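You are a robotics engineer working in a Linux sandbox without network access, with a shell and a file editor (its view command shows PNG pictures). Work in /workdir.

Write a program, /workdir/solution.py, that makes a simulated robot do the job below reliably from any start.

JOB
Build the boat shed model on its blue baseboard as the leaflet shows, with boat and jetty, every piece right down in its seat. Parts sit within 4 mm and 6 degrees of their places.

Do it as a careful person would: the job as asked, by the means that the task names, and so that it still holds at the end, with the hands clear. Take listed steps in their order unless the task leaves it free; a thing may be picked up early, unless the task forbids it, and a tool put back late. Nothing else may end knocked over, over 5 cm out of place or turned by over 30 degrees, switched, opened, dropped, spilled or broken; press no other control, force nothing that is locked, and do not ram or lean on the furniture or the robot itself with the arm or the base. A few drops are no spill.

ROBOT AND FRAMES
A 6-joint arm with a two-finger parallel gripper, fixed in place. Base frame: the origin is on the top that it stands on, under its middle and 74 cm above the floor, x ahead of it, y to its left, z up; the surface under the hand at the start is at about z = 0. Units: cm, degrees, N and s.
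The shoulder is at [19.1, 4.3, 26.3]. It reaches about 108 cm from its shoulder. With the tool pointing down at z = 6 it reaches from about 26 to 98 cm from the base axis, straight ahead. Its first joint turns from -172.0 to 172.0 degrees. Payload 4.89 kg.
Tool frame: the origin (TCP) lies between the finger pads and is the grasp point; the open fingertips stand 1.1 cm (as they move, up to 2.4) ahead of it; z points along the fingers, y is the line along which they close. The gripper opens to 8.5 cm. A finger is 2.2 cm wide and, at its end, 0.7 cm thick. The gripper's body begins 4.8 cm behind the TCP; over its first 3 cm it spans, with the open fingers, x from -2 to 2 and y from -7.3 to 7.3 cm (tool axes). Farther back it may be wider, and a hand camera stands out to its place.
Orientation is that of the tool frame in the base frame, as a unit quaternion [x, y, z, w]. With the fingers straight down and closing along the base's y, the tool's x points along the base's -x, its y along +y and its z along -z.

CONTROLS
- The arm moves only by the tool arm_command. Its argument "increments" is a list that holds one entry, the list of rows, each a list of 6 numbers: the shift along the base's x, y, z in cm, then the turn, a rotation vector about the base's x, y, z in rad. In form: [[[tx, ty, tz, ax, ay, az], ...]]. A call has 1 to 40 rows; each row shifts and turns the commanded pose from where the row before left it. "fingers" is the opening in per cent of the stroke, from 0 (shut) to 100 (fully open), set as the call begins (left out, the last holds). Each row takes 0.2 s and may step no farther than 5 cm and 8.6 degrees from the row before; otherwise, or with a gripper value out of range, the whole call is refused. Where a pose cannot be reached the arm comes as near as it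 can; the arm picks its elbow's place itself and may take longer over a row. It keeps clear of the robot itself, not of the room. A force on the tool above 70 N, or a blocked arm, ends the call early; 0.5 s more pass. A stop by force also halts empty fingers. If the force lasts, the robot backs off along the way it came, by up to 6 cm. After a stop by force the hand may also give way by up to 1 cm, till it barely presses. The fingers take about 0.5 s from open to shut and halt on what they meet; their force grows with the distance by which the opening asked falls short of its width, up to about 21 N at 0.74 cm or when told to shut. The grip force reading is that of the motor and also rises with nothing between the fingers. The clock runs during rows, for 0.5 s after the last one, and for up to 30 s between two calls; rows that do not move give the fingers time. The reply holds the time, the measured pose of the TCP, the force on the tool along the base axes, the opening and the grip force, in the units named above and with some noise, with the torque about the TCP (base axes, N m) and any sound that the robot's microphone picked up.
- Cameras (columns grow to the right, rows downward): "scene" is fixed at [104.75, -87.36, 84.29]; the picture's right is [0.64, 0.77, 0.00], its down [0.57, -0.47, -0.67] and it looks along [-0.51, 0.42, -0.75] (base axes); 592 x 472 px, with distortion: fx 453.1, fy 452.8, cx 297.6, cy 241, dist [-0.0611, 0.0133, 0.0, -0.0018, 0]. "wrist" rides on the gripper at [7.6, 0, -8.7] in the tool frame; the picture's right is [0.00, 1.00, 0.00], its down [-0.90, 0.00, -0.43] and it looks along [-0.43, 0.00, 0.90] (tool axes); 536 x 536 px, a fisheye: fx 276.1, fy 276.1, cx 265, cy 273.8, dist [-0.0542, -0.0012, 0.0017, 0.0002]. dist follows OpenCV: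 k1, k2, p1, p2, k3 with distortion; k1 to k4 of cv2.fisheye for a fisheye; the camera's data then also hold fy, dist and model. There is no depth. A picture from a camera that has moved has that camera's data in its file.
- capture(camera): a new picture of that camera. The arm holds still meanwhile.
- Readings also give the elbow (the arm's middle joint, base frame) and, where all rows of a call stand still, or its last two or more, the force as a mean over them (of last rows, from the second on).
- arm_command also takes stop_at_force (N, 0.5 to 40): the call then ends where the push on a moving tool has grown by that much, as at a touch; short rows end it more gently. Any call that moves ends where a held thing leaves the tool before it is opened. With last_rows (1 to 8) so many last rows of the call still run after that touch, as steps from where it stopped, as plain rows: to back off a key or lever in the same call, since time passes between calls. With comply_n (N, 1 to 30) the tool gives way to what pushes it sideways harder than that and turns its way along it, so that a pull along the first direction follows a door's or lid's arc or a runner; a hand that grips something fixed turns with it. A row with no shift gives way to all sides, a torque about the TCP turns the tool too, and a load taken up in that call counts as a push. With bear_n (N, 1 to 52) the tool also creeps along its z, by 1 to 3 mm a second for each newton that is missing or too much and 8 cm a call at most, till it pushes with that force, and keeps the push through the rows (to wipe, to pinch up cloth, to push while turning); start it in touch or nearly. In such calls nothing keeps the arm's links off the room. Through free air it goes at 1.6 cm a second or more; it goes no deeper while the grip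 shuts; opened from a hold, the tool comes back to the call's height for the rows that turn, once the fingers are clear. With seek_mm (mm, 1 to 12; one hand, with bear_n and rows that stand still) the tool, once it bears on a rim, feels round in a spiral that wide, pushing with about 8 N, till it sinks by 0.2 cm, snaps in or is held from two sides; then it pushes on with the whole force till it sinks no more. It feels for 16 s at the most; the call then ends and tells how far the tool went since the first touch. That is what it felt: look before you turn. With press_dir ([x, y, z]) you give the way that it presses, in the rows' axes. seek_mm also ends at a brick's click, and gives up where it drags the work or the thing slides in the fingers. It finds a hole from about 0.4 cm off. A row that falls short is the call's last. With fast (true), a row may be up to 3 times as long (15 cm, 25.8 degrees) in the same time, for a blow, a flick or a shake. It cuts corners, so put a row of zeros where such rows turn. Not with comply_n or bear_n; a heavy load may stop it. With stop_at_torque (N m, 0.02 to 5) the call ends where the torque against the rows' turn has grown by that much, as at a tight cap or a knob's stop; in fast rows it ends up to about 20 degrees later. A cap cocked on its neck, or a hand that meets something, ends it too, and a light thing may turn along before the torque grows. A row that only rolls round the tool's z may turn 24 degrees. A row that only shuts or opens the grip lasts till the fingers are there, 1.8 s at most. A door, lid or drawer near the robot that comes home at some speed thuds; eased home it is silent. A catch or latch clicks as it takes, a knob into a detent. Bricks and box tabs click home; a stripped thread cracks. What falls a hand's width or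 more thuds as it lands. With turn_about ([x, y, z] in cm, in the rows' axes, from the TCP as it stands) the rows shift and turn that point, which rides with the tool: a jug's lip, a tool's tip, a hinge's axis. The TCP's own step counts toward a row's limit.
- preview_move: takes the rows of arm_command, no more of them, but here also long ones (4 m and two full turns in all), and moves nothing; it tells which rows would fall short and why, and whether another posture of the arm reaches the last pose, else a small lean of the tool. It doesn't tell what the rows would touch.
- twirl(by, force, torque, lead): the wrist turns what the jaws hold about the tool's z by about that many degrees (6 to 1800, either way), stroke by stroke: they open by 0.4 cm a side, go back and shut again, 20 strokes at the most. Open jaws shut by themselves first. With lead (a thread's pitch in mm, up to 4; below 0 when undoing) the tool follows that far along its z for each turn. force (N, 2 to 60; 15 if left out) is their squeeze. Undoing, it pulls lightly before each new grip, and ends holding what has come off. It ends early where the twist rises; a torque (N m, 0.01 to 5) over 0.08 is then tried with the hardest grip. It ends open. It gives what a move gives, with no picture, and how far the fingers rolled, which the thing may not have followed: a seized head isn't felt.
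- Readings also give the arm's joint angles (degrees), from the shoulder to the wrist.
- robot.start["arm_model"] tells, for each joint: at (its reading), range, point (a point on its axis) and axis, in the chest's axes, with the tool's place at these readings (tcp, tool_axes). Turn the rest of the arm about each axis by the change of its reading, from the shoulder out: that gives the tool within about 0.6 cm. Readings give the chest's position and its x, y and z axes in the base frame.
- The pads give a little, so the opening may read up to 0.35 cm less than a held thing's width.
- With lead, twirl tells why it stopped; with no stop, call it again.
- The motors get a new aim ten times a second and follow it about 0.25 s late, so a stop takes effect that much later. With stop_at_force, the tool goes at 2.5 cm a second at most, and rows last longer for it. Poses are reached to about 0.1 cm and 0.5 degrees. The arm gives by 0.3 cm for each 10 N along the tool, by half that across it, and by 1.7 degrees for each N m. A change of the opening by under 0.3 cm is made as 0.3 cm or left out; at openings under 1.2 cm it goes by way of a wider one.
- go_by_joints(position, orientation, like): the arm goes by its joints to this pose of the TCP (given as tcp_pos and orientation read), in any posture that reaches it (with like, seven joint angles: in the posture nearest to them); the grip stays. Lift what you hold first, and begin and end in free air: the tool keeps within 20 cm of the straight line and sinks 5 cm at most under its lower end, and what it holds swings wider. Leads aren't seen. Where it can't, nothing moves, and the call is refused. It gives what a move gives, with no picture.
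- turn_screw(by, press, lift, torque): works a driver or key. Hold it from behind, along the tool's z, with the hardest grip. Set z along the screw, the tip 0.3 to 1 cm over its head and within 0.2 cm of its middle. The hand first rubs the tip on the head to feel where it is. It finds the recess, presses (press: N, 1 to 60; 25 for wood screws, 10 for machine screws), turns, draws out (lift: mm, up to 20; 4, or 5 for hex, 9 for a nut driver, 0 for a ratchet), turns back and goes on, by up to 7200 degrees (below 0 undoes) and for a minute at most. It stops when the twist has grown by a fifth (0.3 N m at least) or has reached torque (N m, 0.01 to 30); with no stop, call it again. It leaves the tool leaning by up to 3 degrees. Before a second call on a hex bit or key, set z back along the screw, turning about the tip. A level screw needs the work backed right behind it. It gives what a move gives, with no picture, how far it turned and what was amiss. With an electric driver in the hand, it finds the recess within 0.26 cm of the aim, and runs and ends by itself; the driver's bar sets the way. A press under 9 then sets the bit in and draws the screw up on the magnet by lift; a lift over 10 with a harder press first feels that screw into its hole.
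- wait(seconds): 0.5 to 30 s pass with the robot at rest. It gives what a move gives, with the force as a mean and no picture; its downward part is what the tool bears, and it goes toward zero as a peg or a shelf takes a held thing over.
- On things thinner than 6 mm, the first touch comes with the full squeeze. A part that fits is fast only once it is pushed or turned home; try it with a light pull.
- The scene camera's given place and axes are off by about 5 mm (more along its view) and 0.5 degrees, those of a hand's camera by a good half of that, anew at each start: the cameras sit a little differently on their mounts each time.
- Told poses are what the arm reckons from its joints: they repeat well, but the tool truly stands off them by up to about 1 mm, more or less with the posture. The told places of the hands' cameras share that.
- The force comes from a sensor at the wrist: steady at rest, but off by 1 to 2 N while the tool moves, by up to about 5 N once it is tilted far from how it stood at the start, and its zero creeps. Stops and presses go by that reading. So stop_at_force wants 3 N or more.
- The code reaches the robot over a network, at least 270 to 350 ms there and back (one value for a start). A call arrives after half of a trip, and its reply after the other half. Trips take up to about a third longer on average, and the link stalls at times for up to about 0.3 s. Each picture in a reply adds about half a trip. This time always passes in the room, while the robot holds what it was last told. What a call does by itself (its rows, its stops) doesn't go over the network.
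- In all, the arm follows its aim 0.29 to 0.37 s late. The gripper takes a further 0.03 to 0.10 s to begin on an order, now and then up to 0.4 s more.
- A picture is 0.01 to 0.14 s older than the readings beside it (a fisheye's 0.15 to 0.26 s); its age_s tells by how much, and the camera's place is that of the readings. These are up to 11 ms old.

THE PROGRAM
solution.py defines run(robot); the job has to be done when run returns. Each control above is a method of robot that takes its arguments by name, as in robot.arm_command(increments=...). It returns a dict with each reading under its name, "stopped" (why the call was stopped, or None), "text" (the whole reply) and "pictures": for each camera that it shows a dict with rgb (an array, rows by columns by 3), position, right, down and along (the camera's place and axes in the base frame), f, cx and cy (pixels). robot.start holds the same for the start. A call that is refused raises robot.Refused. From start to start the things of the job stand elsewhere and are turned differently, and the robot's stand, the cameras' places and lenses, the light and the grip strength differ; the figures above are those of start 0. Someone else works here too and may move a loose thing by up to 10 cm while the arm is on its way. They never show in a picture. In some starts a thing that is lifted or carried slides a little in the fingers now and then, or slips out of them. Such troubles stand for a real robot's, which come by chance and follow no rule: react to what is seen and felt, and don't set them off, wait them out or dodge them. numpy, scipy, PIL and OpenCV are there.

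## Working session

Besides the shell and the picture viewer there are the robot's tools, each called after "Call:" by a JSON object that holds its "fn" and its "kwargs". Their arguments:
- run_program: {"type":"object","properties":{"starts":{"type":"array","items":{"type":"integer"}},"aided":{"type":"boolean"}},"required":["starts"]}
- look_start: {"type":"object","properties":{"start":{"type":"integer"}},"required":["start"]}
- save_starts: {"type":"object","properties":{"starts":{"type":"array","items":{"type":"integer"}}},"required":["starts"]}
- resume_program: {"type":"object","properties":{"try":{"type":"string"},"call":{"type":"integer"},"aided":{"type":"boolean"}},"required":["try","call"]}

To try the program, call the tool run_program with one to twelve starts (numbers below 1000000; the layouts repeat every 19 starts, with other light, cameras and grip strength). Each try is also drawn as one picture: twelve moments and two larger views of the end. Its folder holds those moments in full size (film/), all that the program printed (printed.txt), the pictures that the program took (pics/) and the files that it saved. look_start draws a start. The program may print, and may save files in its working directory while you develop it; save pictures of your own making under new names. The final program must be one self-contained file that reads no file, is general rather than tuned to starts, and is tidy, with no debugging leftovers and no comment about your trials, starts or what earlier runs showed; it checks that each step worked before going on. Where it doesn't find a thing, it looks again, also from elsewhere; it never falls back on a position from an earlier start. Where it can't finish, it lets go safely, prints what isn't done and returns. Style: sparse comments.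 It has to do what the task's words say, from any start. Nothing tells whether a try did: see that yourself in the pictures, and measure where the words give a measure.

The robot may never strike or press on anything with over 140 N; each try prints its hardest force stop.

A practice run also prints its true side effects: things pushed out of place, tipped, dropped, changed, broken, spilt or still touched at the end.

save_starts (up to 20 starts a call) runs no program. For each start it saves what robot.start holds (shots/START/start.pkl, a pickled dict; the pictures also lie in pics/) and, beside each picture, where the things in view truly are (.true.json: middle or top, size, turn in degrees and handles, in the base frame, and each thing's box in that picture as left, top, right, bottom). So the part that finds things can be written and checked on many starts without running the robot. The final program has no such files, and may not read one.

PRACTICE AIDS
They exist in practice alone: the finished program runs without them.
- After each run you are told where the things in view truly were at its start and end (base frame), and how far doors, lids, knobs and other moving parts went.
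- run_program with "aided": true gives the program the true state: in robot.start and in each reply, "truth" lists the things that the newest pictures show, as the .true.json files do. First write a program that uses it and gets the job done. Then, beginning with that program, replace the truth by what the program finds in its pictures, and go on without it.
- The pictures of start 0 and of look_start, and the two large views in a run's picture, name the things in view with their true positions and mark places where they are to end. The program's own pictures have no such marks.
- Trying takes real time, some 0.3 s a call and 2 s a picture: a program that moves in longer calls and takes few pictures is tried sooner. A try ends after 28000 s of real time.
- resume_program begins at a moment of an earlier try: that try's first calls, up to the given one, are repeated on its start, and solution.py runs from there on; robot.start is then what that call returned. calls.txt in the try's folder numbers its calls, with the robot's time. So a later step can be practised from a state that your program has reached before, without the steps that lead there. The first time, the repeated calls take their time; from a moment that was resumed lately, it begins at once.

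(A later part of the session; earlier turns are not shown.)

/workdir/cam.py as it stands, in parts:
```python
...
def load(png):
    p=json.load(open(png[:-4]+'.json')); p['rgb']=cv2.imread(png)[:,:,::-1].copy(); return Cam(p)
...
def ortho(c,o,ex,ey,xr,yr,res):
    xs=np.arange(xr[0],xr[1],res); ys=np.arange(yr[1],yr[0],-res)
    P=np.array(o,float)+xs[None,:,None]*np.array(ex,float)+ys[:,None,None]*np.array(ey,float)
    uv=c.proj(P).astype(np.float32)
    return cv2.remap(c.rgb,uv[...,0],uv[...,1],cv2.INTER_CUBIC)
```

```bash
cd /workdir; cat > lib0.py <<'E'
import numpy as np, pickle
from scipy.spatial.transform import Rotation as Rot
S=np.sqrt(.5); U=np.array([-S,S,0]); V=np.array([-S,-S,0]); Z=np.array([0,0,1.])
def T(u,v,z): return u*U+v*V+z*Z
def down(yaw):
    a=np.radians(yaw); x=np.array([np.cos(a),np.sin(a),0]); z=-Z
    return np.c_[x,np.cross(z,x),z]
CAMP=np.array([7.6,0,-8.7]); CAMR=np.array([[0,1,0],[-.902,0,-.431],[-.431,0,.902]])
def campose(pos,along,dn):
    along=np.array(along,float); along/=np.linalg.norm(along); dn=np.array(dn,float); dn-=along*(dn@along); dn/=np.linalg.norm(dn)
    Rc=np.array([np.cross(dn,along),dn,along]); R=Rot.from_matrix(Rc.T@CAMR).as_matrix()
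    return np.array(pos)-R@CAMP,R
class Arm:
    def __init__(s,robot):
        s.r=robot; s.last=robot.start; s.sync()
    def sync(s):
        s.p=np.array(s.last['tcp_pos'],float); s.R=Rot.from_quat(s.last['orientation']).as_matrix()
    def rows(s,p,R,step=3.,turn=7.):
        d=np.array(p)-s.p; w=Rot.from_matrix(R@s.R.T).as_rotvec()
        n=int(max(1,np.ceil(np.linalg.norm(d)/step),np.ceil(np.degrees(np.linalg.norm(w))/turn)))
        return [[*map(float,d/n),*map(float,w/n)]]*n
    def move(s,p,R=None,step=3.,turn=7.,**k):
        R=s.R if R is None else R
        rows=s.rows(p,R,step,turn)+[[0.]*6]
        for i in range(0,len(rows),40):
            s.last=s.r.arm_command(increments=[rows[i:i+40]],**k)
            if s.last['stopped']: print('STOP',s.last['stopped']); break
        s.sync()
        print('at',np.round(s.p,2),'err',np.round(s.p-p,3),np.round(np.degrees(Rot.from_matrix(R@s.R.T).magnitude()),2),s.last['joint angles'],s.last['force'],s.last['time_s'])
        return s.last
    def look(s,c='wrist'):
        return s.r.capture(camera=c)
E
cat lib0.py > solution.py; cat >> solution.py <<'E'
def run(robot):
    a=Arm(robot)
    print(robot.start.get('truth'))
    o=np.array([11.6,-67.13,.3]); ex=np.array([np.cos(2.0476),np.sin(2.0476),0]); n=np.array([-ex[1],ex[0],0]); ey=n*np.sin(.5)+Z*np.cos(.5)
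    nn=np.cross(ex,ey)
    a.move([35,-40,35],down(0)); print(a.last['text']); print(a.last.keys(), a.last['pictures'].keys())
    a.move([35,-40,35],down(-80))
    a.move([30,-40,35],down(-153))
    for j,(y,tilt) in enumerate([(22,0.0),(13.5,.15),(5,.45)]):
        for x in ([7,21,35] if j%2==0 else [35,21,7]):
            tgt=o+ex*x+ey*y; d=nn*np.cos(tilt)+ey*np.sin(tilt)
            p,R=campose(tgt+d*17,-d,ey)
            a.move(p,R); r=a.look()
    print(r['text'])
    a.move(a.p+[5,3,15])
E
```

```text
(no output)
```

Call:
{"fn": "run_program", "kwargs": {"starts": [10], "aided": true}}

```text
start 10: the program ran to its end; ended at 37 s after 22 calls; force stops 0; side effects: none; picture: runs/002_start10/film.png
truly, at the start (base frame, cm): boat shed baseboard middle [35.2, -48.4, 1.9], turned 133.0 degrees; model post middle [52.6, -75.0, 6.2], turned 135.0 degrees; model post middle [49.2, -71.7, 6.2], turned 135.0 degrees; model post middle [45.9, -68.4, 6.2], turned 135.0 degrees; model post middle [56.0, -71.6, 6.2], turned 135.0 degrees; model post middle [52.6, -68.3, 6.2], turned 135.0 degrees; model post middle [49.3, -65.0, 6.2], turned 135.0 degrees; model window wall middle [65.8, -55.1, 4.7], turned 135.0 degrees; model window wall middle [62.2, -58.7, 4.7], turned 135.0 degrees; model door wall middle [58.7, -62.2, 4.7], turned 135.0 degrees; model rowing boat middle [61.2, -84.2, 1.2], turned -170.0 degrees; model jetty middle [71.7, -69.7, 1.9], turned 136.0 degrees; model wall beam middle [54.7, -37.6, 0.6], turned 128.0 degrees; model wall beam middle [48.9, -41.5, 0.6], turned 128.0 degrees; model roof truss middle [19.5, -35.0, 3.8], turned 135.0 degrees; model roof truss middle [15.6, -31.1, 3.8], turned 135.0 degrees
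truly, at the end (base frame, cm): boat shed baseboard middle [35.2, -48.4, 1.9], turned 133.0 degrees; model post middle [52.6, -75.0, 6.2], turned 135.0 degrees; model post middle [49.2, -71.7, 6.2], turned 135.0 degrees; model post middle [45.9, -68.4, 6.2], turned 135.0 degrees; model post middle [56.0, -71.6, 6.2], turned 135.0 degrees; model post middle [52.6, -68.3, 6.2], turned 135.0 degrees; model post middle [49.3, -65.0, 6.2], turned 135.0 degrees; model window wall middle [65.8, -55.1, 4.7], turned 135.0 degrees; model window wall middle [62.2, -58.7, 4.7], turned 135.0 degrees; model door wall middle [58.7, -62.2, 4.7], turned 135.0 degrees; model rowing boat middle [61.2, -84.2, 1.2], turned -170.0 degrees; model jetty middle [71.7, -69.7, 1.9], turned 136.0 degrees; model wall beam middle [54.7, -37.6, 0.6], turned 128.0 degrees; model wall beam middle [48.9, -41.5, 0.6], turned 128.0 degrees; model roof truss middle [19.5, -35.0, 3.8], turned 135.0 degrees; model roof truss middle [15.6, -31.1, 3.8], turned 135.0 degrees
.15] err [ 2.98 12.74 -0.85] 63.76 [-59.0, -11.2, 0.0, 115.5, 104.5, 90.1, -175.3] [-0.7, 0.9, 0.7] 4.3
time_s: 4.3
tcp_pos: [37.98, -27.26, 34.15]
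orientation: [0.849, -0.528, 0.002, 0.001]
force: [-0.7, 0.9, 0.7]
ft_torque: [-0.12, -0.09, 0.0]
finger_gap: 8.51
grasp_force: 0.1
joint angles: [-59.0, -11.2, 0.0, 115.5, 104.5, 90.1, -175.3]
elbow: [2.39, 7.38, 68.01]
out of reach, approached as far as the arm can: row 17 (row 17: joint 6 at its end (1 is at the shoulder); short by 0.3 cm and 1.0 degrees)
joints allow a turn about the tool's z of: [350.0, 0.0]
chest position: [-0.0, 0.01, 26.3]
chest axes: [[1.0, -0.0001, 0.0], [0.0001, 1.0, 0.0], [0.0, 0.0, 1.0]]
dict_keys(['stopped', 'text', 'time_s', 'tcp_pos', 'orientation', 'force', 'ft_torque', 'finger_gap', 'grasp_force', 'joint angles', 'elbow', 'out of reach, approached as far as the arm can', "joints allow a turn about the tool's z of", 'chest position', 'chest axes', 'truth', 'pictures']) dict_keys([])
at [ 34.9  -40.03  35.06] err [-0.1  -0.03  0.06] 0.14 [-69.9, -0.6, 0.0, 104.7, 104.0, 90.0, -170.0] [-0.1, 0.8, -0.3] 6.5
at [ 30.01 -39.98  34.92] err [ 0.01  0.02 -0.08] 0.18 [-75.8, -4.6, 0.0, 108.7, 104.2, 89.9, -102.8] [0.3, 0.4, 0.5] 9.9
at [  2.23 -64.17  24.98] err [-0.043 -0.101 -0.169] 0.41 [-94.7, 23.1, 0.0, 105.5, 149.8, 119.6, 52.4] [-0.8, 0.8, 0.2] 16.3
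at [ -4.18 -51.6   25.18] err [-0.028  0.031  0.031] 0.25 [-104.1, 8.8, 0.0, 126.4, 160.7, 116.2, 42.7] [-1.2, 0.2, 0.3] 18.9
at [ -6.51 -47.23  25.15] err [ 4.068e+00 -8.038e+00  1.000e-03] 0.25 [-109.0, 3.8, 0.0, 133.1, 164.4, 114.0, 37.9] [-0.7, 0.0, 0.1] 20.9
at [ -6.52 -47.21  25.15] err [ 1.209 -9.489  6.975] 8.69 [-109.0, 3.7, 0.0, 133.0, 164.3, 114.1, 37.9] [-0.7, -0.1, 0.0] 22.6
at [ -1.3  -50.14  18.22] err [0.004 0.019 0.045] 0.21 [-104.1, 13.3, 0.0, 129.3, 161.4, 109.9, 45.3] [-1.0, 0.8, 1.0] 25.1
at [  5.15 -62.58  18.15] err [ 0.029  0.018 -0.025] 0.51 [-94.4, 26.3, 0.0, 108.1, 149.9, 112.9, 54.8] [-1.3, 1.2, 0.2] 27.8
at [  6.98 -61.62  11.33] err [-0.068 -0.017  0.058] 0.08 [-98.4, 30.7, 0.0, 106.3, 142.9, 98.2, 53.9] [-0.6, 0.9, 0.4] 30.1
at [  0.64 -49.16  11.19] err [ 0.017  0.004 -0.082] 0.13 [-108.4, 18.9, 0.0, 127.7, 153.8, 97.0, 43.8] [-0.1, 0.4, 0.0] 32.8
at [ -1.57 -44.76  11.25] err [ 4.232 -8.034 -0.022] 0.08 [-113.3, 14.8, 0.0, 134.4, 157.0, 96.3, 38.9] [-0.6, -0.1, -0.1] 34.7
taken
at [ -1.59 -44.76  11.25] err [ -5.02  -3.   -15.  ] 0.0 [-113.3, 14.8, 0.0, 134.3, 156.9, 96.4, 39.0] [-0.2, 0.2, -0.1] 36.4
```

```bash
cd /workdir; ls runs/002_start10 runs/002_start10/pics; cat runs/002_start10/calls.txt | cut -c1-200 | head -30; python3 -c "
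from cam import *
import glob
fs=sorted(glob.glob('runs/002_start10/pics/*wrist.png'))
print(fs)
o=np.array([11.6,-67.13,.3]); ex=np.array([np.cos(2.0476),np.sin(2.0476),0]); n=np.array([-ex[1],ex[0],0]); ey=n*np.sin(.5)+np.array([0,0,1])*np.cos(.5)
fs=fs[-9:]
k=0; G={}
for j,y in enumerate([22,13.5,5]):
    for x in ([7,21,35] if j%2==0 else [35,21,7]):
        c=load(fs[k]);k+=1
        G[j,x]=ortho(c,o+ex*x+ey*y,ex,ey,(-8,8),(-6,6),.025)[:,:,::-1]
cv2.imwrite('tmp/o.png',np.vstack([np.hstack([G[j,x] for x in (7,21,35)]) for j in range(3)]))
"

```

```text
runs/002_start10:
calls.txt
film
film.png
pics
printed.txt
solution.py

runs/002_start10/pics:
000_scene.json
000_scene.png
000_wrist.json
000_wrist.png
007_wrist.json
007_wrist.png
009_wrist.json
009_wrist.png
011_wrist.json
011_wrist.png
014_wrist.json
014_wrist.png
016_wrist.json
016_wrist.png
019_wrist.json
019_wrist.png
021_wrist.json
021_wrist.png
024_wrist.json
024_wrist.png
026_wrist.json
026_wrist.png
1 4.3 s arm_command
2 6.5 s arm_command
3 9.9 s arm_command
4 16.3 s arm_command
5 16.6 s capture
6 18.9 s arm_command
7 19.3 s capture
8 20.9 s arm_command
9 21.2 s capture
10 22.6 s arm_command
11 22.9 s capture
12 25.1 s arm_command
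13 25.4 s capture
14 27.8 s arm_command
15 28.1 s capture
16 30.1 s arm_command
17 30.5 s capture
18 32.8 s arm_command
19 33.1 s capture
20 34.7 s arm_command
21 35.0 s capture
22 36.4 s arm_command
['runs/002_start10/pics/000_wrist.png', 'runs/002_start10/pics/007_wrist.png', 'runs/002_start10/pics/009_wrist.png', 'runs/002_start10/pics/011_wrist.png', 'runs/002_start10/pics/014_wrist.png', 'runs/002_start10/pics/016_wrist.png', 'runs/002_start10/pics/019_wrist.png', 'runs/002_start10/pics/021_wrist.png', 'runs/002_start10/pics/024_wrist.png', 'runs/002_start10/pics/026_wrist.png']
```

View /workdir/tmp/o.png

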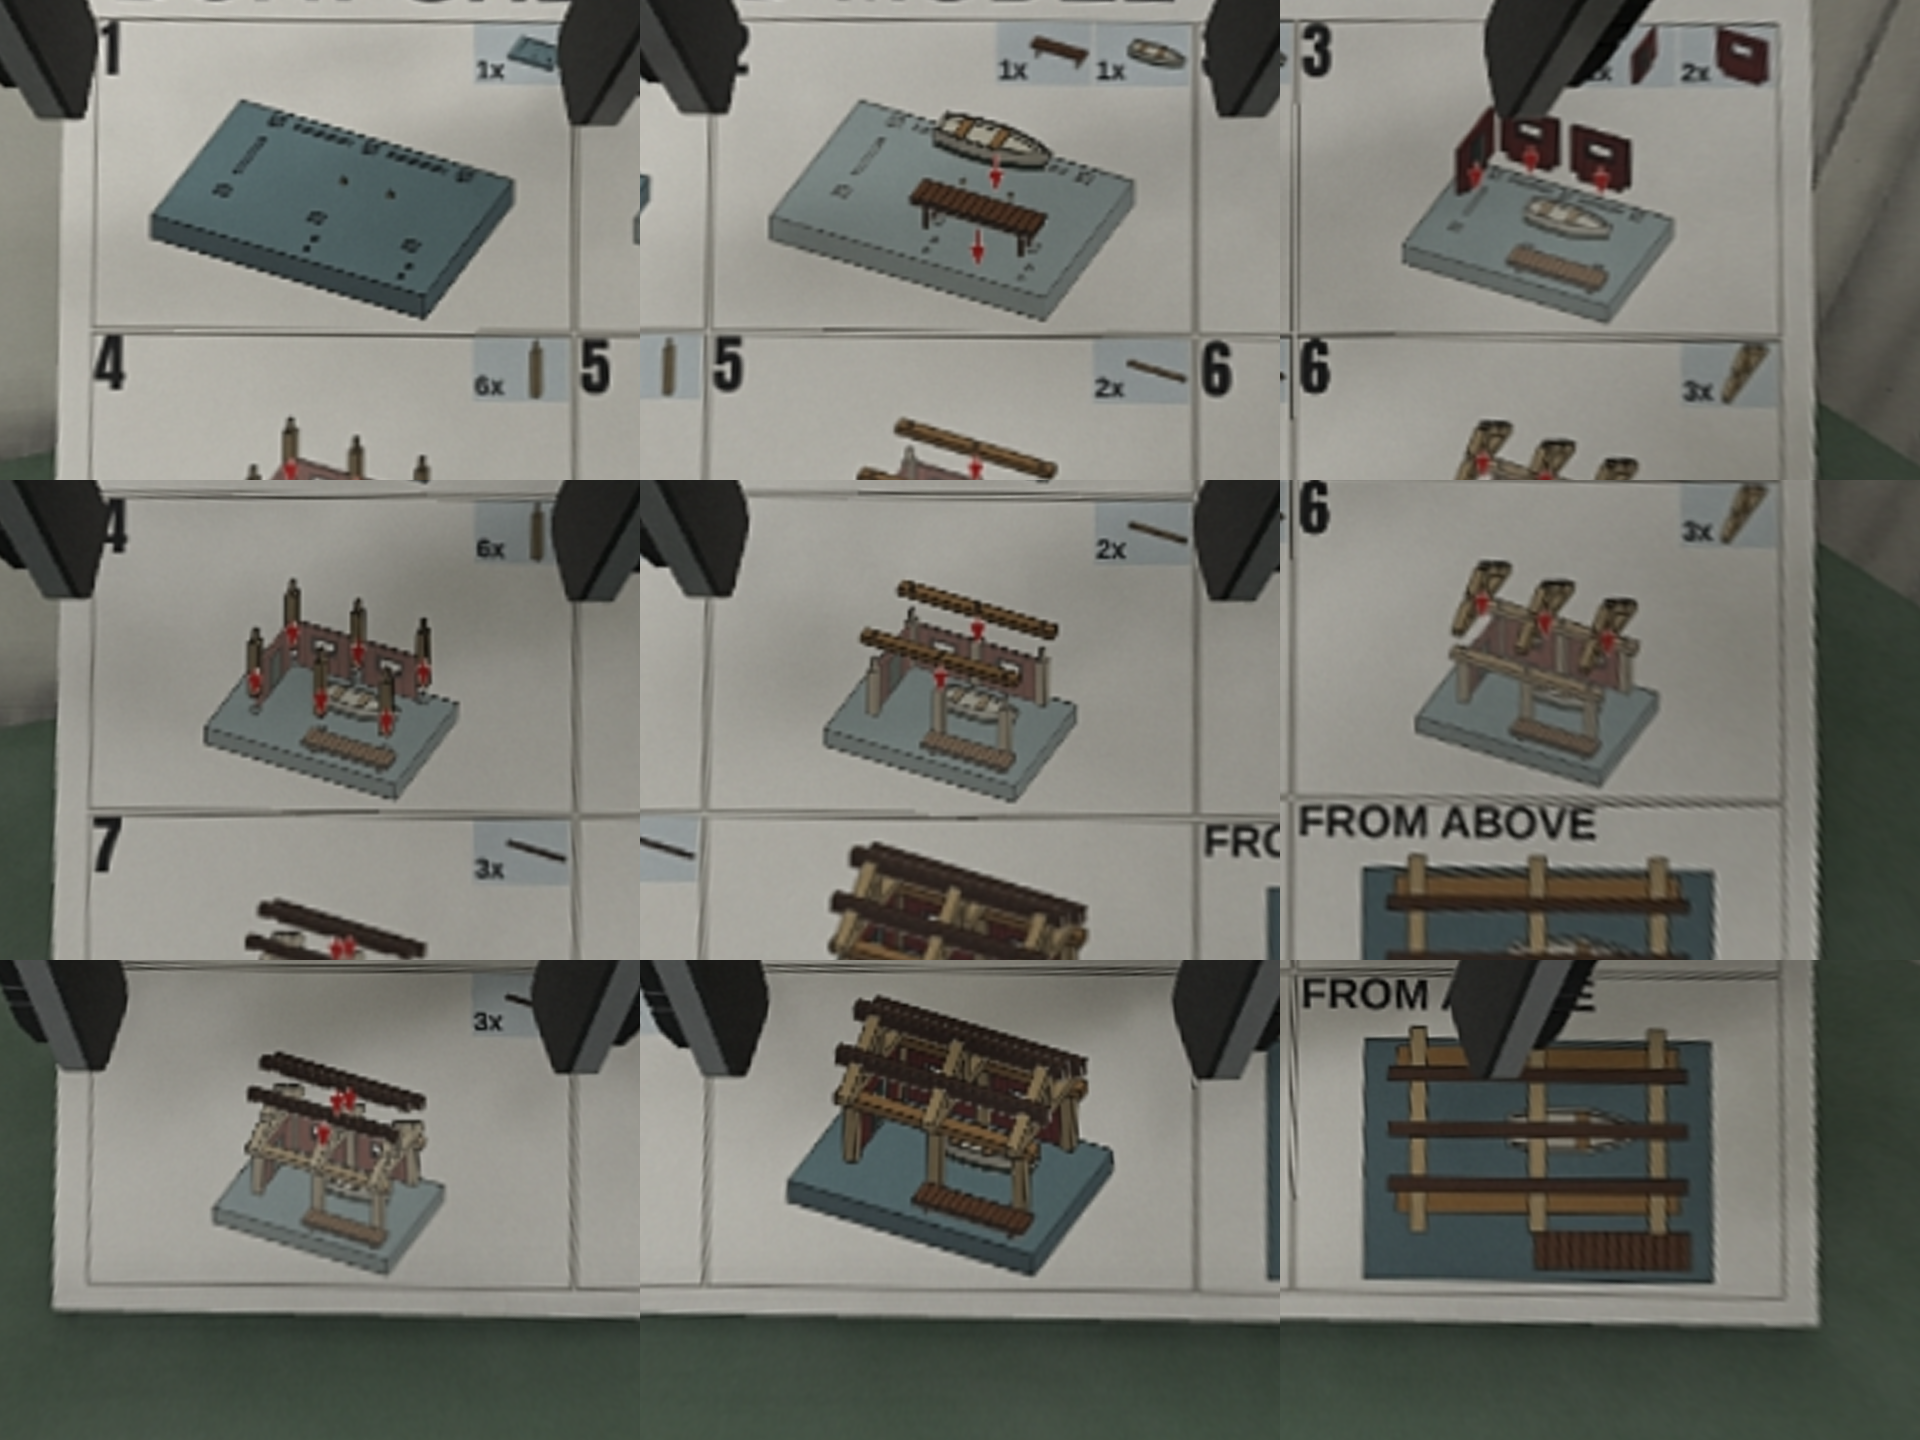

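```bash
cd /workdir; head -c 1500 runs/002_start10/printed.txt; cat lib0.py > solution.py; cat >> solution.py <<'E'
def run(robot):
    a=Arm(robot)
    def view(name,tgt,az,el,d,flip=False):
        # camera stands at azimuth az from target
        az_=np.radians(az); el_=np.radians(el); h=np.array([np.cos(az_),np.sin(az_),0])
        v=h*np.cos(el_)+Z*np.sin(el_)
        dn=-h*np.sin(el_)+Z*np.cos(el_)
        p,R=campose(np.array(tgt)+v*d,-v,dn)
        hi=a.p.copy(); hi[2]=max(hi[2],26); a.move(hi)
        yaw0=np.degrees(np.arctan2(a.R[1,0],a.R[0,0]))
        if yaw0<-55: yaw0+=360
        if abs(yaw0-az)>120: a.move([40,-45,30],down((yaw0+az)/2))
        q=p.copy(); q[2]=max(q[2],26); a.move(q,R); a.move(p,R); print('VIEW',name); a.look()
    B=[35.2,-48.4,3]
    view('board top',B,135,90,20)
    view('board obl',B,135,64,20)
    view('board pins',[33,-48.4,3],45,45,17)
    view('posts',[52.6,-68.3,8],135,60,17)
    view('posts side',[52.6,-68.3,7],225,30,19)
    view('walls',[62.2,-58.7,5],45,35,20)
    view('walls',[62.2,-58.7,5],135,55,19)
    view('walls',[62.2,-58.7,5],225,55,22)
    view('boat',[61.2,-84.2,1],190,80,17)
    view('boat side',[61.2,-84.2,1],260,35,17)
    view('jetty',[71.7,-69.7,2],136,80,19)
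    view('jetty side',[71.7,-69.7,2],46,25,17)
    view('beam',[51,-39,1],45,85,17)
    view('beam side',[54.7,-37.6,1],38,30,16)
    view('purlin',[31,-16,1],45,75,19)
    view('truss',[19.5,-35,4],45,70,20)
    view('truss',[19.5,-35,4],-45,45,19)
    view('truss',[19.5,-35,4],-20,25,19)
    a.move(a.p+[0,0,15])
E
```

```text
[{'name': 'boat shed baseboard', 'centre': [35.2, -48.4, 1.9], 'size': [29.0, 20.0, 3.7], 'yaw': 133.0, 'tilt': 0, 'foot_top_z': [0.0, 3.7]}, {'name': 'model post', 'centre': [52.6, -75.0, 6.2], 'size': [1.4, 1.4, 11.6], 'yaw': 135.0, 'tilt': 0, 'foot_top_z': [0.4, 12.0]}, {'name': 'model post', 'centre': [49.2, -71.7, 6.2], 'size': [1.4, 1.4, 11.6], 'yaw': 135.0, 'tilt': 0, 'foot_top_z': [0.4, 12.0]}, {'name': 'model post', 'centre': [45.9, -68.4, 6.2], 'size': [1.4, 1.4, 11.6], 'yaw': 135.0, 'tilt': 0, 'foot_top_z': [0.4, 12.0]}, {'name': 'model post', 'centre': [56.0, -71.6, 6.2], 'size': [1.4, 1.4, 11.6], 'yaw': 135.0, 'tilt': 0, 'foot_top_z': [0.4, 12.0]}, {'name': 'model post', 'centre': [52.6, -68.3, 6.2], 'size': [1.4, 1.4, 11.6], 'yaw': 135.0, 'tilt': 0, 'foot_top_z': [0.4, 12.0]}, {'name': 'model post', 'centre': [49.3, -65.0, 6.2], 'size': [1.4, 1.4, 11.6], 'yaw': 135.0, 'tilt': 0, 'foot_top_z': [0.4, 12.0]}, {'name': 'model window wall', 'centre': [65.8, -55.1, 4.7], 'size': [8.2, 0.6, 8.4], 'yaw': 135.0, 'tilt': 0, 'foot_top_z': [0.5, 8.9]}, {'name': 'model window wall', 'centre': [62.2, -58.7, 4.7], 'size': [8.2, 0.6, 8.4], 'yaw': 135.0, 'tilt': 0, 'foot_top_z': [0.5, 8.9]}, {'name': 'model door wall', 'centre': [58.7, -62.2, 4.7], 'size': [10.2, 0.6, 8.4], 'yaw': 135.0, 'tilt': 0, 'foot_top_z': [0.5, 8.9]}, {'name': 'model rowing boat', 'centre': [61.2, -84.2, 1.2], 'size': [11.9, 3.8, 2.3], 'yaw': -170.0, 'tilt': 0, 'foot_top_z':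 [0.0, 2.3]}, {'name': 'model j
```

Call:
{"fn": "run_program", "kwargs": {"starts": [10], "aided": true}}

```text
start 10: the program ran to its end; ended at 152 s after 75 calls; force stops 0; side effects: none; picture: runs/003_start10/film.png
truly, at the start (base frame, cm): boat shed baseboard middle [35.2, -48.4, 1.9], turned 133.0 degrees; model post middle [52.6, -75.0, 6.2], turned 135.0 degrees; model post middle [49.2, -71.7, 6.2], turned 135.0 degrees; model post middle [45.9, -68.4, 6.2], turned 135.0 degrees; model post middle [56.0, -71.6, 6.2], turned 135.0 degrees; model post middle [52.6, -68.3, 6.2], turned 135.0 degrees; model post middle [49.3, -65.0, 6.2], turned 135.0 degrees; model window wall middle [65.8, -55.1, 4.7], turned 135.0 degrees; model window wall middle [62.2, -58.7, 4.7], turned 135.0 degrees; model door wall middle [58.7, -62.2, 4.7], turned 135.0 degrees; model rowing boat middle [61.2, -84.2, 1.2], turned -170.0 degrees; model jetty middle [71.7, -69.7, 1.9], turned 136.0 degrees; model wall beam middle [54.7, -37.6, 0.6], turned 128.0 degrees; model wall beam middle [48.9, -41.5, 0.6], turned 128.0 degrees; model roof truss middle [19.5, -35.0, 3.8], turned 135.0 degrees; model roof truss middle [15.6, -31.1, 3.8], turned 135.0 degrees
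truly, at the end (base frame, cm): boat shed baseboard middle [35.2, -48.4, 1.9], turned 133.0 degrees; model post middle [52.6, -75.0, 6.2], turned 135.0 degrees; model post middle [49.2, -71.7, 6.2], turned 135.0 degrees; model post middle [45.9, -68.4, 6.2], turned 135.0 degrees; model post middle [56.0, -71.6, 6.2], turned 135.0 degrees; model post middle [52.6, -68.3, 6.2], turned 135.0 degrees; model post middle [49.3, -65.0, 6.2], turned 135.0 degrees; model window wall middle [65.8, -55.1, 4.7], turned 135.0 degrees; model window wall middle [62.2, -58.7, 4.7], turned 135.0 degrees; model door wall middle [58.7, -62.2, 4.7], turned 135.0 degrees; model rowing boat middle [61.2, -84.2, 1.2], turned -170.0 degrees; model jetty middle [71.7, -69.7, 1.9], turned 136.0 degrees; model wall beam middle [54.7, -37.6, 0.6], turned 128.0 degrees; model wall beam middle [48.9, -41.5, 0.6], turned 128.0 degrees; model roof truss middle [19.5, -35.0, 3.8], turned 135.0 degrees; model roof truss middle [15.6, -31.1, 3.8], turned 135.0 degrees
.9] [-1.4, 0.2, -0.6] 98.3
VIEW jetty side
at [ 70.74 -64.37  24.38] err [-0.15  0.16 -1.62] 0.0 [-44.3, 77.2, 0.0, 1.9, 83.1, 126.2, 79.8] [-1.2, 0.5, -0.5] 100.2
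at [ 49.14 -40.81  25.98] err [-0.034  0.016 -0.02 ] 0.25 [-64.5, 17.7, 0.0, 97.9, 108.7, 70.7, 69.5] [-0.4, -0.4, 0.2] 104.6
at [ 49.08 -40.81   7.15] err [-0.094  0.016  0.028] 0.38 [-64.5, 34.0, 0.0, 107.0, 133.5, 70.8, 68.9] [-0.6, 0.1, 0.6] 107.2
VIEW beam
at [ 49.11 -40.77  25.94] err [ 0.03  0.04 -0.06] 0.11 [-64.5, 17.7, 0.0, 97.9, 108.4, 70.8, 69.0] [-0.1, 0.3, 0.8] 110.3
at [ 56.8  -35.94  26.11] err [-0.002  0.018  0.11 ] 0.33 [-35.5, 28.5, 0.0, 85.1, 102.9, 122.9, 109.9] [-1.0, 0.4, -0.3] 113.2
at [ 56.75 -36.02   6.11] err [-0.052 -0.062 -0.017] 0.18 [-35.6, 44.2, 0.0, 93.2, 126.6, 122.9, 109.4] [-0.8, 0.3, 0.2] 115.8
VIEW beam side
at [ 56.8  -35.99  25.95] err [ 0.05  0.03 -0.05] 0.11 [-35.6, 28.6, 0.0, 85.2, 103.1, 122.9, 109.4] [-0.4, 0.1, -0.2] 118.9
at [ 30.35 -16.67  25.97] err [ 0.031  0.011 -0.03 ] 0.14 [-70.5, -30.3, 0.0, 138.8, 104.0, 80.5, 64.1] [-0.3, -0.1, 0.0] 122.4
at [ 30.24 -16.62   9.39] err [-0.079  0.061 -0.019] 0.33 [-70.6, -3.3, 0.0, 155.6, 147.4, 80.6, 63.9] [-0.7, -0.1, -0.1] 124.8
VIEW purlin
at [ 30.24 -16.67  26.03] err [ 0.   -0.05  0.03] 0.16 [-70.6, -30.2, 0.0, 138.6, 103.6, 80.6, 63.9] [-0.4, -0.4, -0.7] 127.7
at [ 19.59 -34.92  26.04] err [ 0.008 -0.002  0.04 ] 0.35 [-92.4, -12.6, 0.0, 128.1, 111.3, 86.0, 42.2] [0.1, 0.7, 0.2] 130.5
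at [ 19.58 -34.91  13.44] err [-0.002  0.008  0.039] 0.34 [-92.4, 1.9, 0.0, 139.3, 137.4, 86.2, 42.8] [0.1, 0.4, -0.2] 132.7
VIEW truss
at [ 19.58 -34.87  25.91] err [ 0.    0.04 -0.09] 0.41 [-92.2, -12.5, 0.0, 128.3, 111.7, 86.5, 43.0] [-0.3, 0.0, -0.4] 135.4
at [ 21.8  -37.39  26.07] err [-0.083 -0.007  0.07 ] 0.26 [-79.5, 1.8, 0.0, 114.0, 99.8, 101.1, 146.9] [-0.5, -0.5, 0.9] 139.4
at [ 21.96 -37.44  11.76] err [ 0.077 -0.057 -0.004] 0.36 [-79.5, 15.5, 0.0, 124.1, 123.4, 100.7, 146.8] [-0.4, 0.0, 1.1] 141.6
VIEW truss
at [ 21.96 -37.38  26.04] err [0.   0.06 0.04] 0.16 [-79.5, 1.9, 0.0, 114.0, 99.7, 100.7, 146.8] [-0.5, 0.0, 0.1] 144.2
at [ 24.93 -37.05  25.94] err [-0.042 -0.058 -0.06 ] 0.64 [-66.0, 12.2, 0.0, 105.6, 87.7, 117.4, 142.0] [-2.0, -0.2, 1.5] 146.4
at [ 25.05 -36.98  10.2 ] err [0.078 0.012 0.057] 0.18 [-65.9, 26.4, 0.0, 114.8, 111.5, 117.3, 141.2] [-1.7, -0.2, 1.2] 148.8
VIEW truss
at [ 25.05 -36.98  25.17] err [ 0.    0.   -0.03] 0.19 [-65.9, 12.4, 0.0, 106.6, 89.4, 117.3, 141.1] [-1.5, -0.1, 0.8] 151.6
```

```bash
cd /workdir; cat > mont.py <<'E'
import sys,glob,cv2,numpy as np
def mont(ims,out,cols=3):
    h=max(i.shape[0] for i in ims); w=max(i.shape[1] for i in ims)
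    ims=[cv2.copyMakeBorder(i,0,h-i.shape[0],0,w-i.shape[1],0) for i in ims]
    while len(ims)%cols: ims.append(ims[0]*0)
    cv2.imwrite(out,np.vstack([np.hstack(ims[k:k+cols]) for k in range(0,len(ims),cols)]))
if __name__=='__main__':
    d,a,b=sys.argv[1],int(sys.argv[2]),int(sys.argv[3]); sc=float(sys.argv[4]) if len(sys.argv)>4 else 1; cols=int(sys.argv[5]) if len(sys.argv)>5 else 3
    fs=sorted(glob.glob(d+'/pics/*wrist.png'))[a:b]; ims=[]
    for f in fs:
        i=cv2.imread(f)[:440]; i=cv2.resize(i,None,fx=sc,fy=sc,interpolation=cv2.INTER_CUBIC); i=(255*(i/255.)**.8).astype(np.uint8)
        cv2.putText(i,f.split('/')[-1][:4],(3,20),0,.7,(0,255,255),2); ims.append(i)
    mont(ims,'tmp/o.png',cols)
E
grep -B1 VIEW runs/003_start10/printed.txt | grep -v '^--' | cut -c1-130; python3 mont.py runs/003_start10 1 5 1.7 2
```

```text
at [ 37.45 -50.62  11.9 ] err [ 0.053 -0.023  0.027] 0.37 [-67.4, 38.7, 0.0, 84.8, 99.8, 99.2, -20.2] [-1.1, 0.1, 1.2] 7.9
VIEW board top
at [ 34.41 -47.64  12.25] err [-0.014 -0.016 -0.087] 0.1 [-73.4, 23.6, 0.0, 113.7, 137.7, 89.6, -28.4] [-0.4, 0.6, 0.4] 14.8
VIEW board obl
at [ 34.37 -47.05   9.36] err [-0.013 -0.033  0.01 ] 0.14 [-65.0, 28.5, 0.0, 117.9, 153.2, 108.2, 68.8] [-0.3, 0.6, 0.4] 23.9
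VIEW board pins
at [ 52.47 -68.16  14.68] err [ 0.044 -0.034  0.04 ] 0.19 [-65.5, 51.3, 0.0, 60.9, 116.5, 88.4, -20.3] [-0.6, 0.3, 0.4] 32.6
VIEW posts
at [ 48.9  -72.02  13.78] err [0.023 0.003 0.153] 0.39 [-76.7, 66.6, 0.0, 32.4, 79.2, 61.0, -127.1] [-0.7, 0.0, 0.9] 41.6
VIEW posts side
at [ 66.12 -54.81  12.66] err [0.04  0.01  0.026] 0.44 [-43.4, 56.9, 0.0, 56.7, 113.1, 119.6, 91.9] [-1.0, 1.2, -0.4] 54.5
VIEW walls
at [ 60.81 -57.34  13.23] err [ 0.004 -0.034 -0.001] 0.23 [-56.5, 46.2, 0.0, 74.9, 130.5, 88.3, -11.6] [-0.5, 0.6, -0.2] 63.4
VIEW walls
at [ 59.6  -61.32  15.69] err [ 0.011 -0.009  0.001] 0.32 [-61.1, 51.9, 0.0, 56.8, 106.3, 80.8, -106.3] [-0.2, 0.5, 0.4] 71.9
VIEW walls
at [ 60.81 -69.8   25.17] err [-2.398 14.046 17.846] 26.57 [-60.6, 71.3, 0.0, 4.5, 74.6, 89.9, -92.2] [-0.9, 0.9, 0.0] 77.3
VIEW boat
at [ 60.65 -69.95  25.55] err [-0.024 17.233 18.636] 54.9 [-60.8, 72.4, 0.0, 1.7, 72.9, 89.5, -93.3] [0.0, 0.6, 0.3] 81.6
VIEW boat side
at [ 61.04 -69.82  25.31] err [-11.877   1.055  15.017] 74.87 [-60.5, 71.7, 0.0, 3.5, 74.3, 89.8, -89.9] [-0.7, 0.1, 0.5] 87.3
VIEW jetty
at [ 70.89 -64.53  22.77] err [-3.596  2.285 15.472] 8.77 [-44.3, 76.9, 0.0, 4.8, 85.7, 126.2, 79.9] [-1.4, 0.2, -0.6] 98.3
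VIEW jetty side
at [ 49.08 -40.81   7.15] err [-0.094  0.016  0.028] 0.38 [-64.5, 34.0, 0.0, 107.0, 133.5, 70.8, 68.9] [-0.6, 0.1, 0.6] 107.2
VIEW beam
at [ 56.75 -36.02   6.11] err [-0.052 -0.062 -0.017] 0.18 [-35.6, 44.2, 0.0, 93.2, 126.6, 122.9, 109.4] [-0.8, 0.3, 0.2] 115.8
VIEW beam side
at [ 30.24 -16.62   9.39] err [-0.079  0.061 -0.019] 0.33 [-70.6, -3.3, 0.0, 155.6, 147.4, 80.6, 63.9] [-0.7, -0.1, -0.1] 124.8
VIEW purlin
at [ 19.58 -34.91  13.44] err [-0.002  0.008  0.039] 0.34 [-92.4, 1.9, 0.0, 139.3, 137.4, 86.2, 42.8] [0.1, 0.4, -0.2] 132.7
VIEW truss
at [ 21.96 -37.44  11.76] err [ 0.077 -0.057 -0.004] 0.36 [-79.5, 15.5, 0.0, 124.1, 123.4, 100.7, 146.8] [-0.4, 0.0, 1.1] 141.6
VIEW truss
at [ 25.05 -36.98  10.2 ] err [0.078 0.012 0.057] 0.18 [-65.9, 26.4, 0.0, 114.8, 111.5, 117.3, 141.2] [-1.7, -0.2, 1.2] 148.8
VIEW truss
```

View /workdir/tmp/o.png

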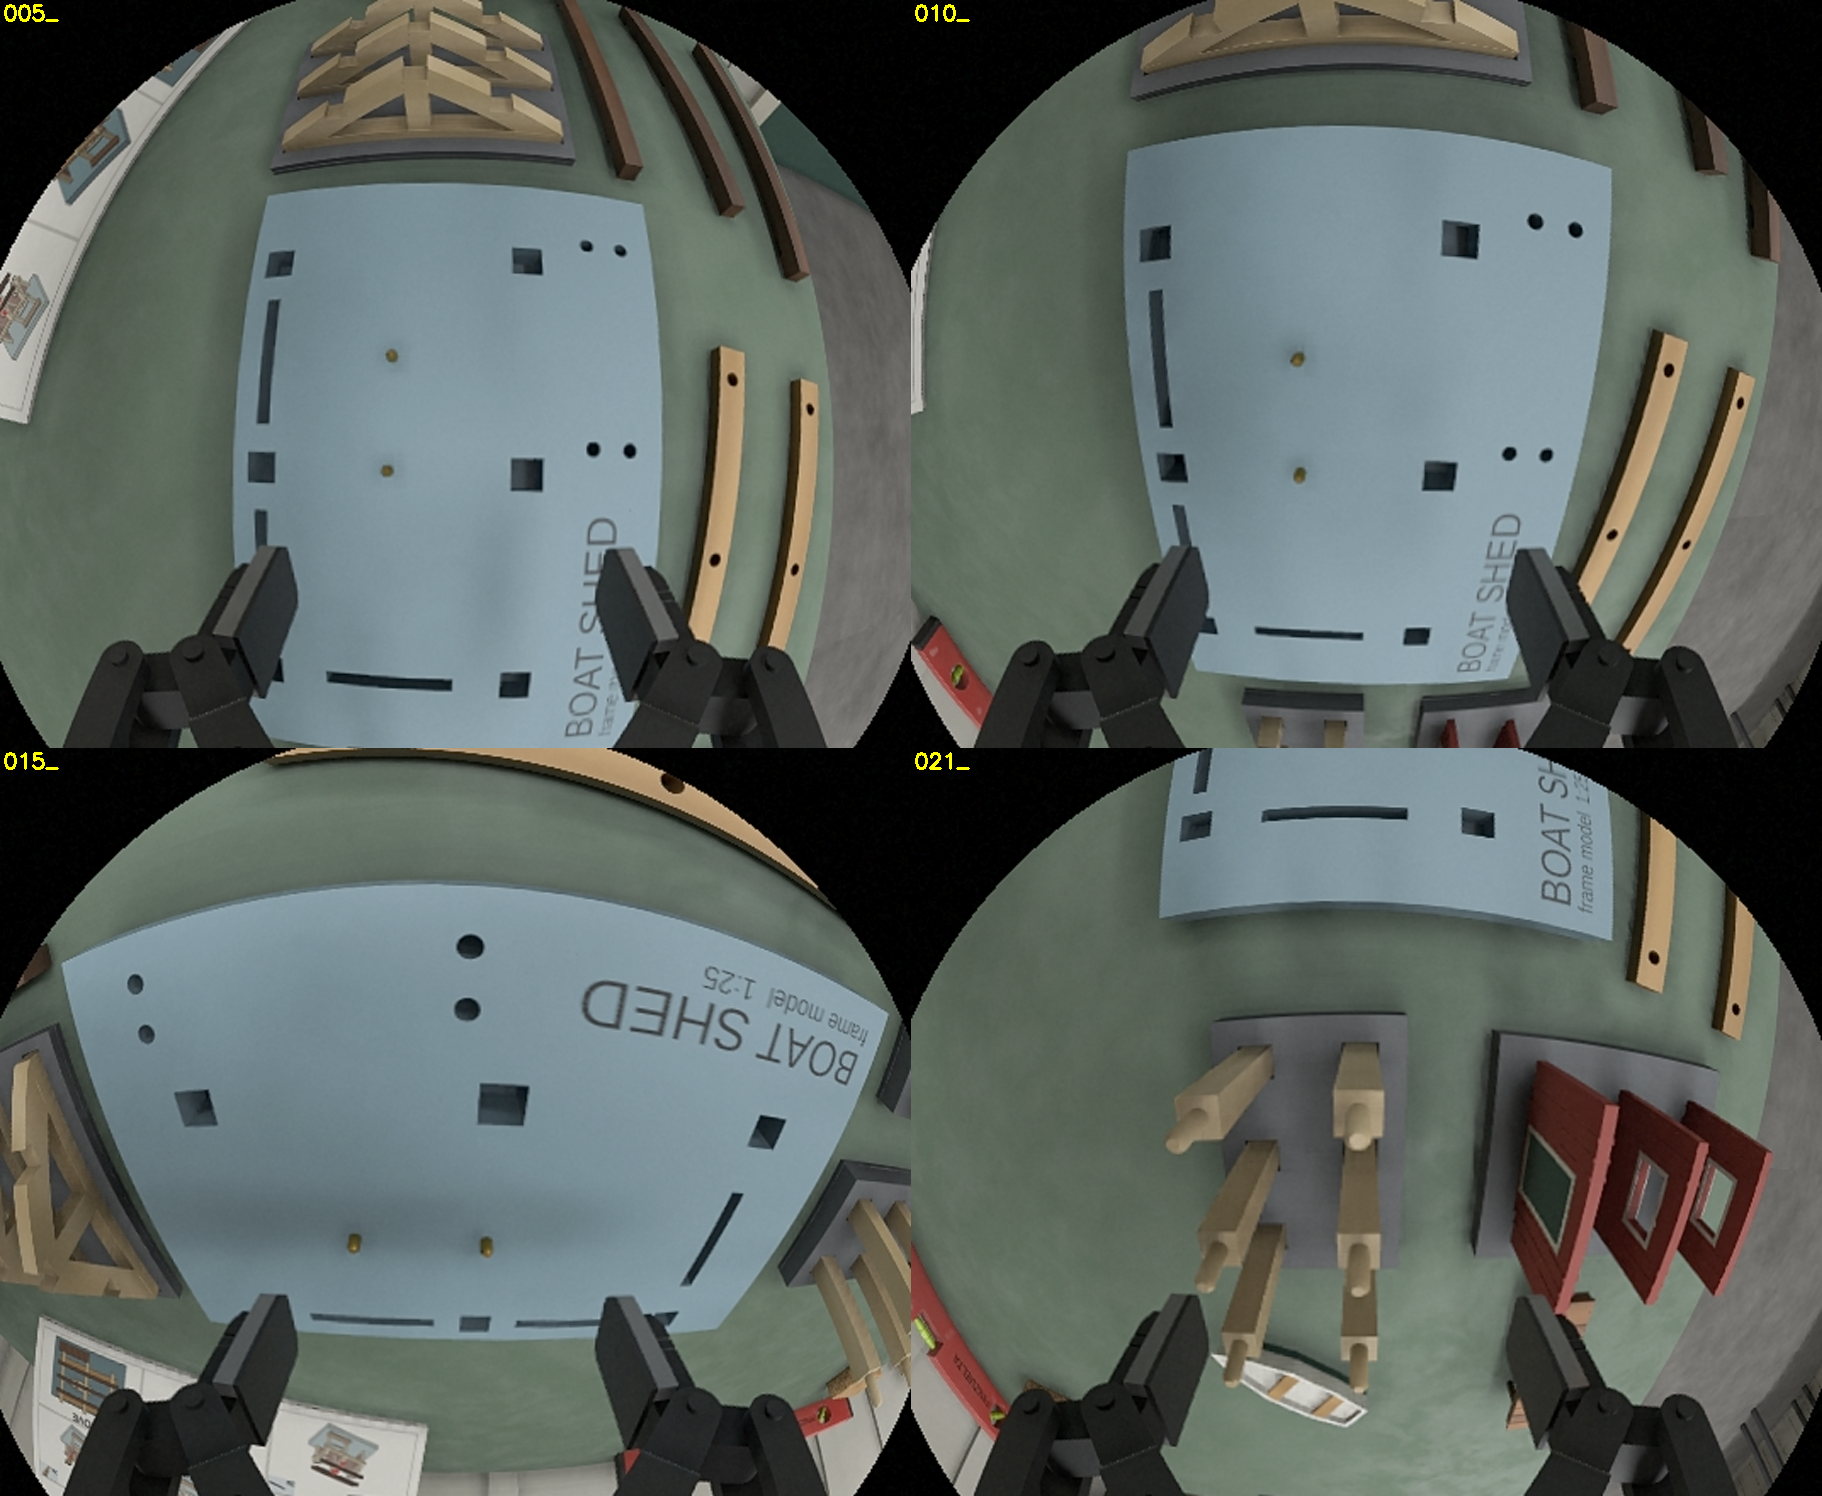

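```bash
cd /workdir; python3 mont.py runs/003_start10 5 9 1.7 2; cp tmp/o.png tmp/o1.png; python3 mont.py runs/003_start10 13 19 1.5 2
```

```text
(no output)
```

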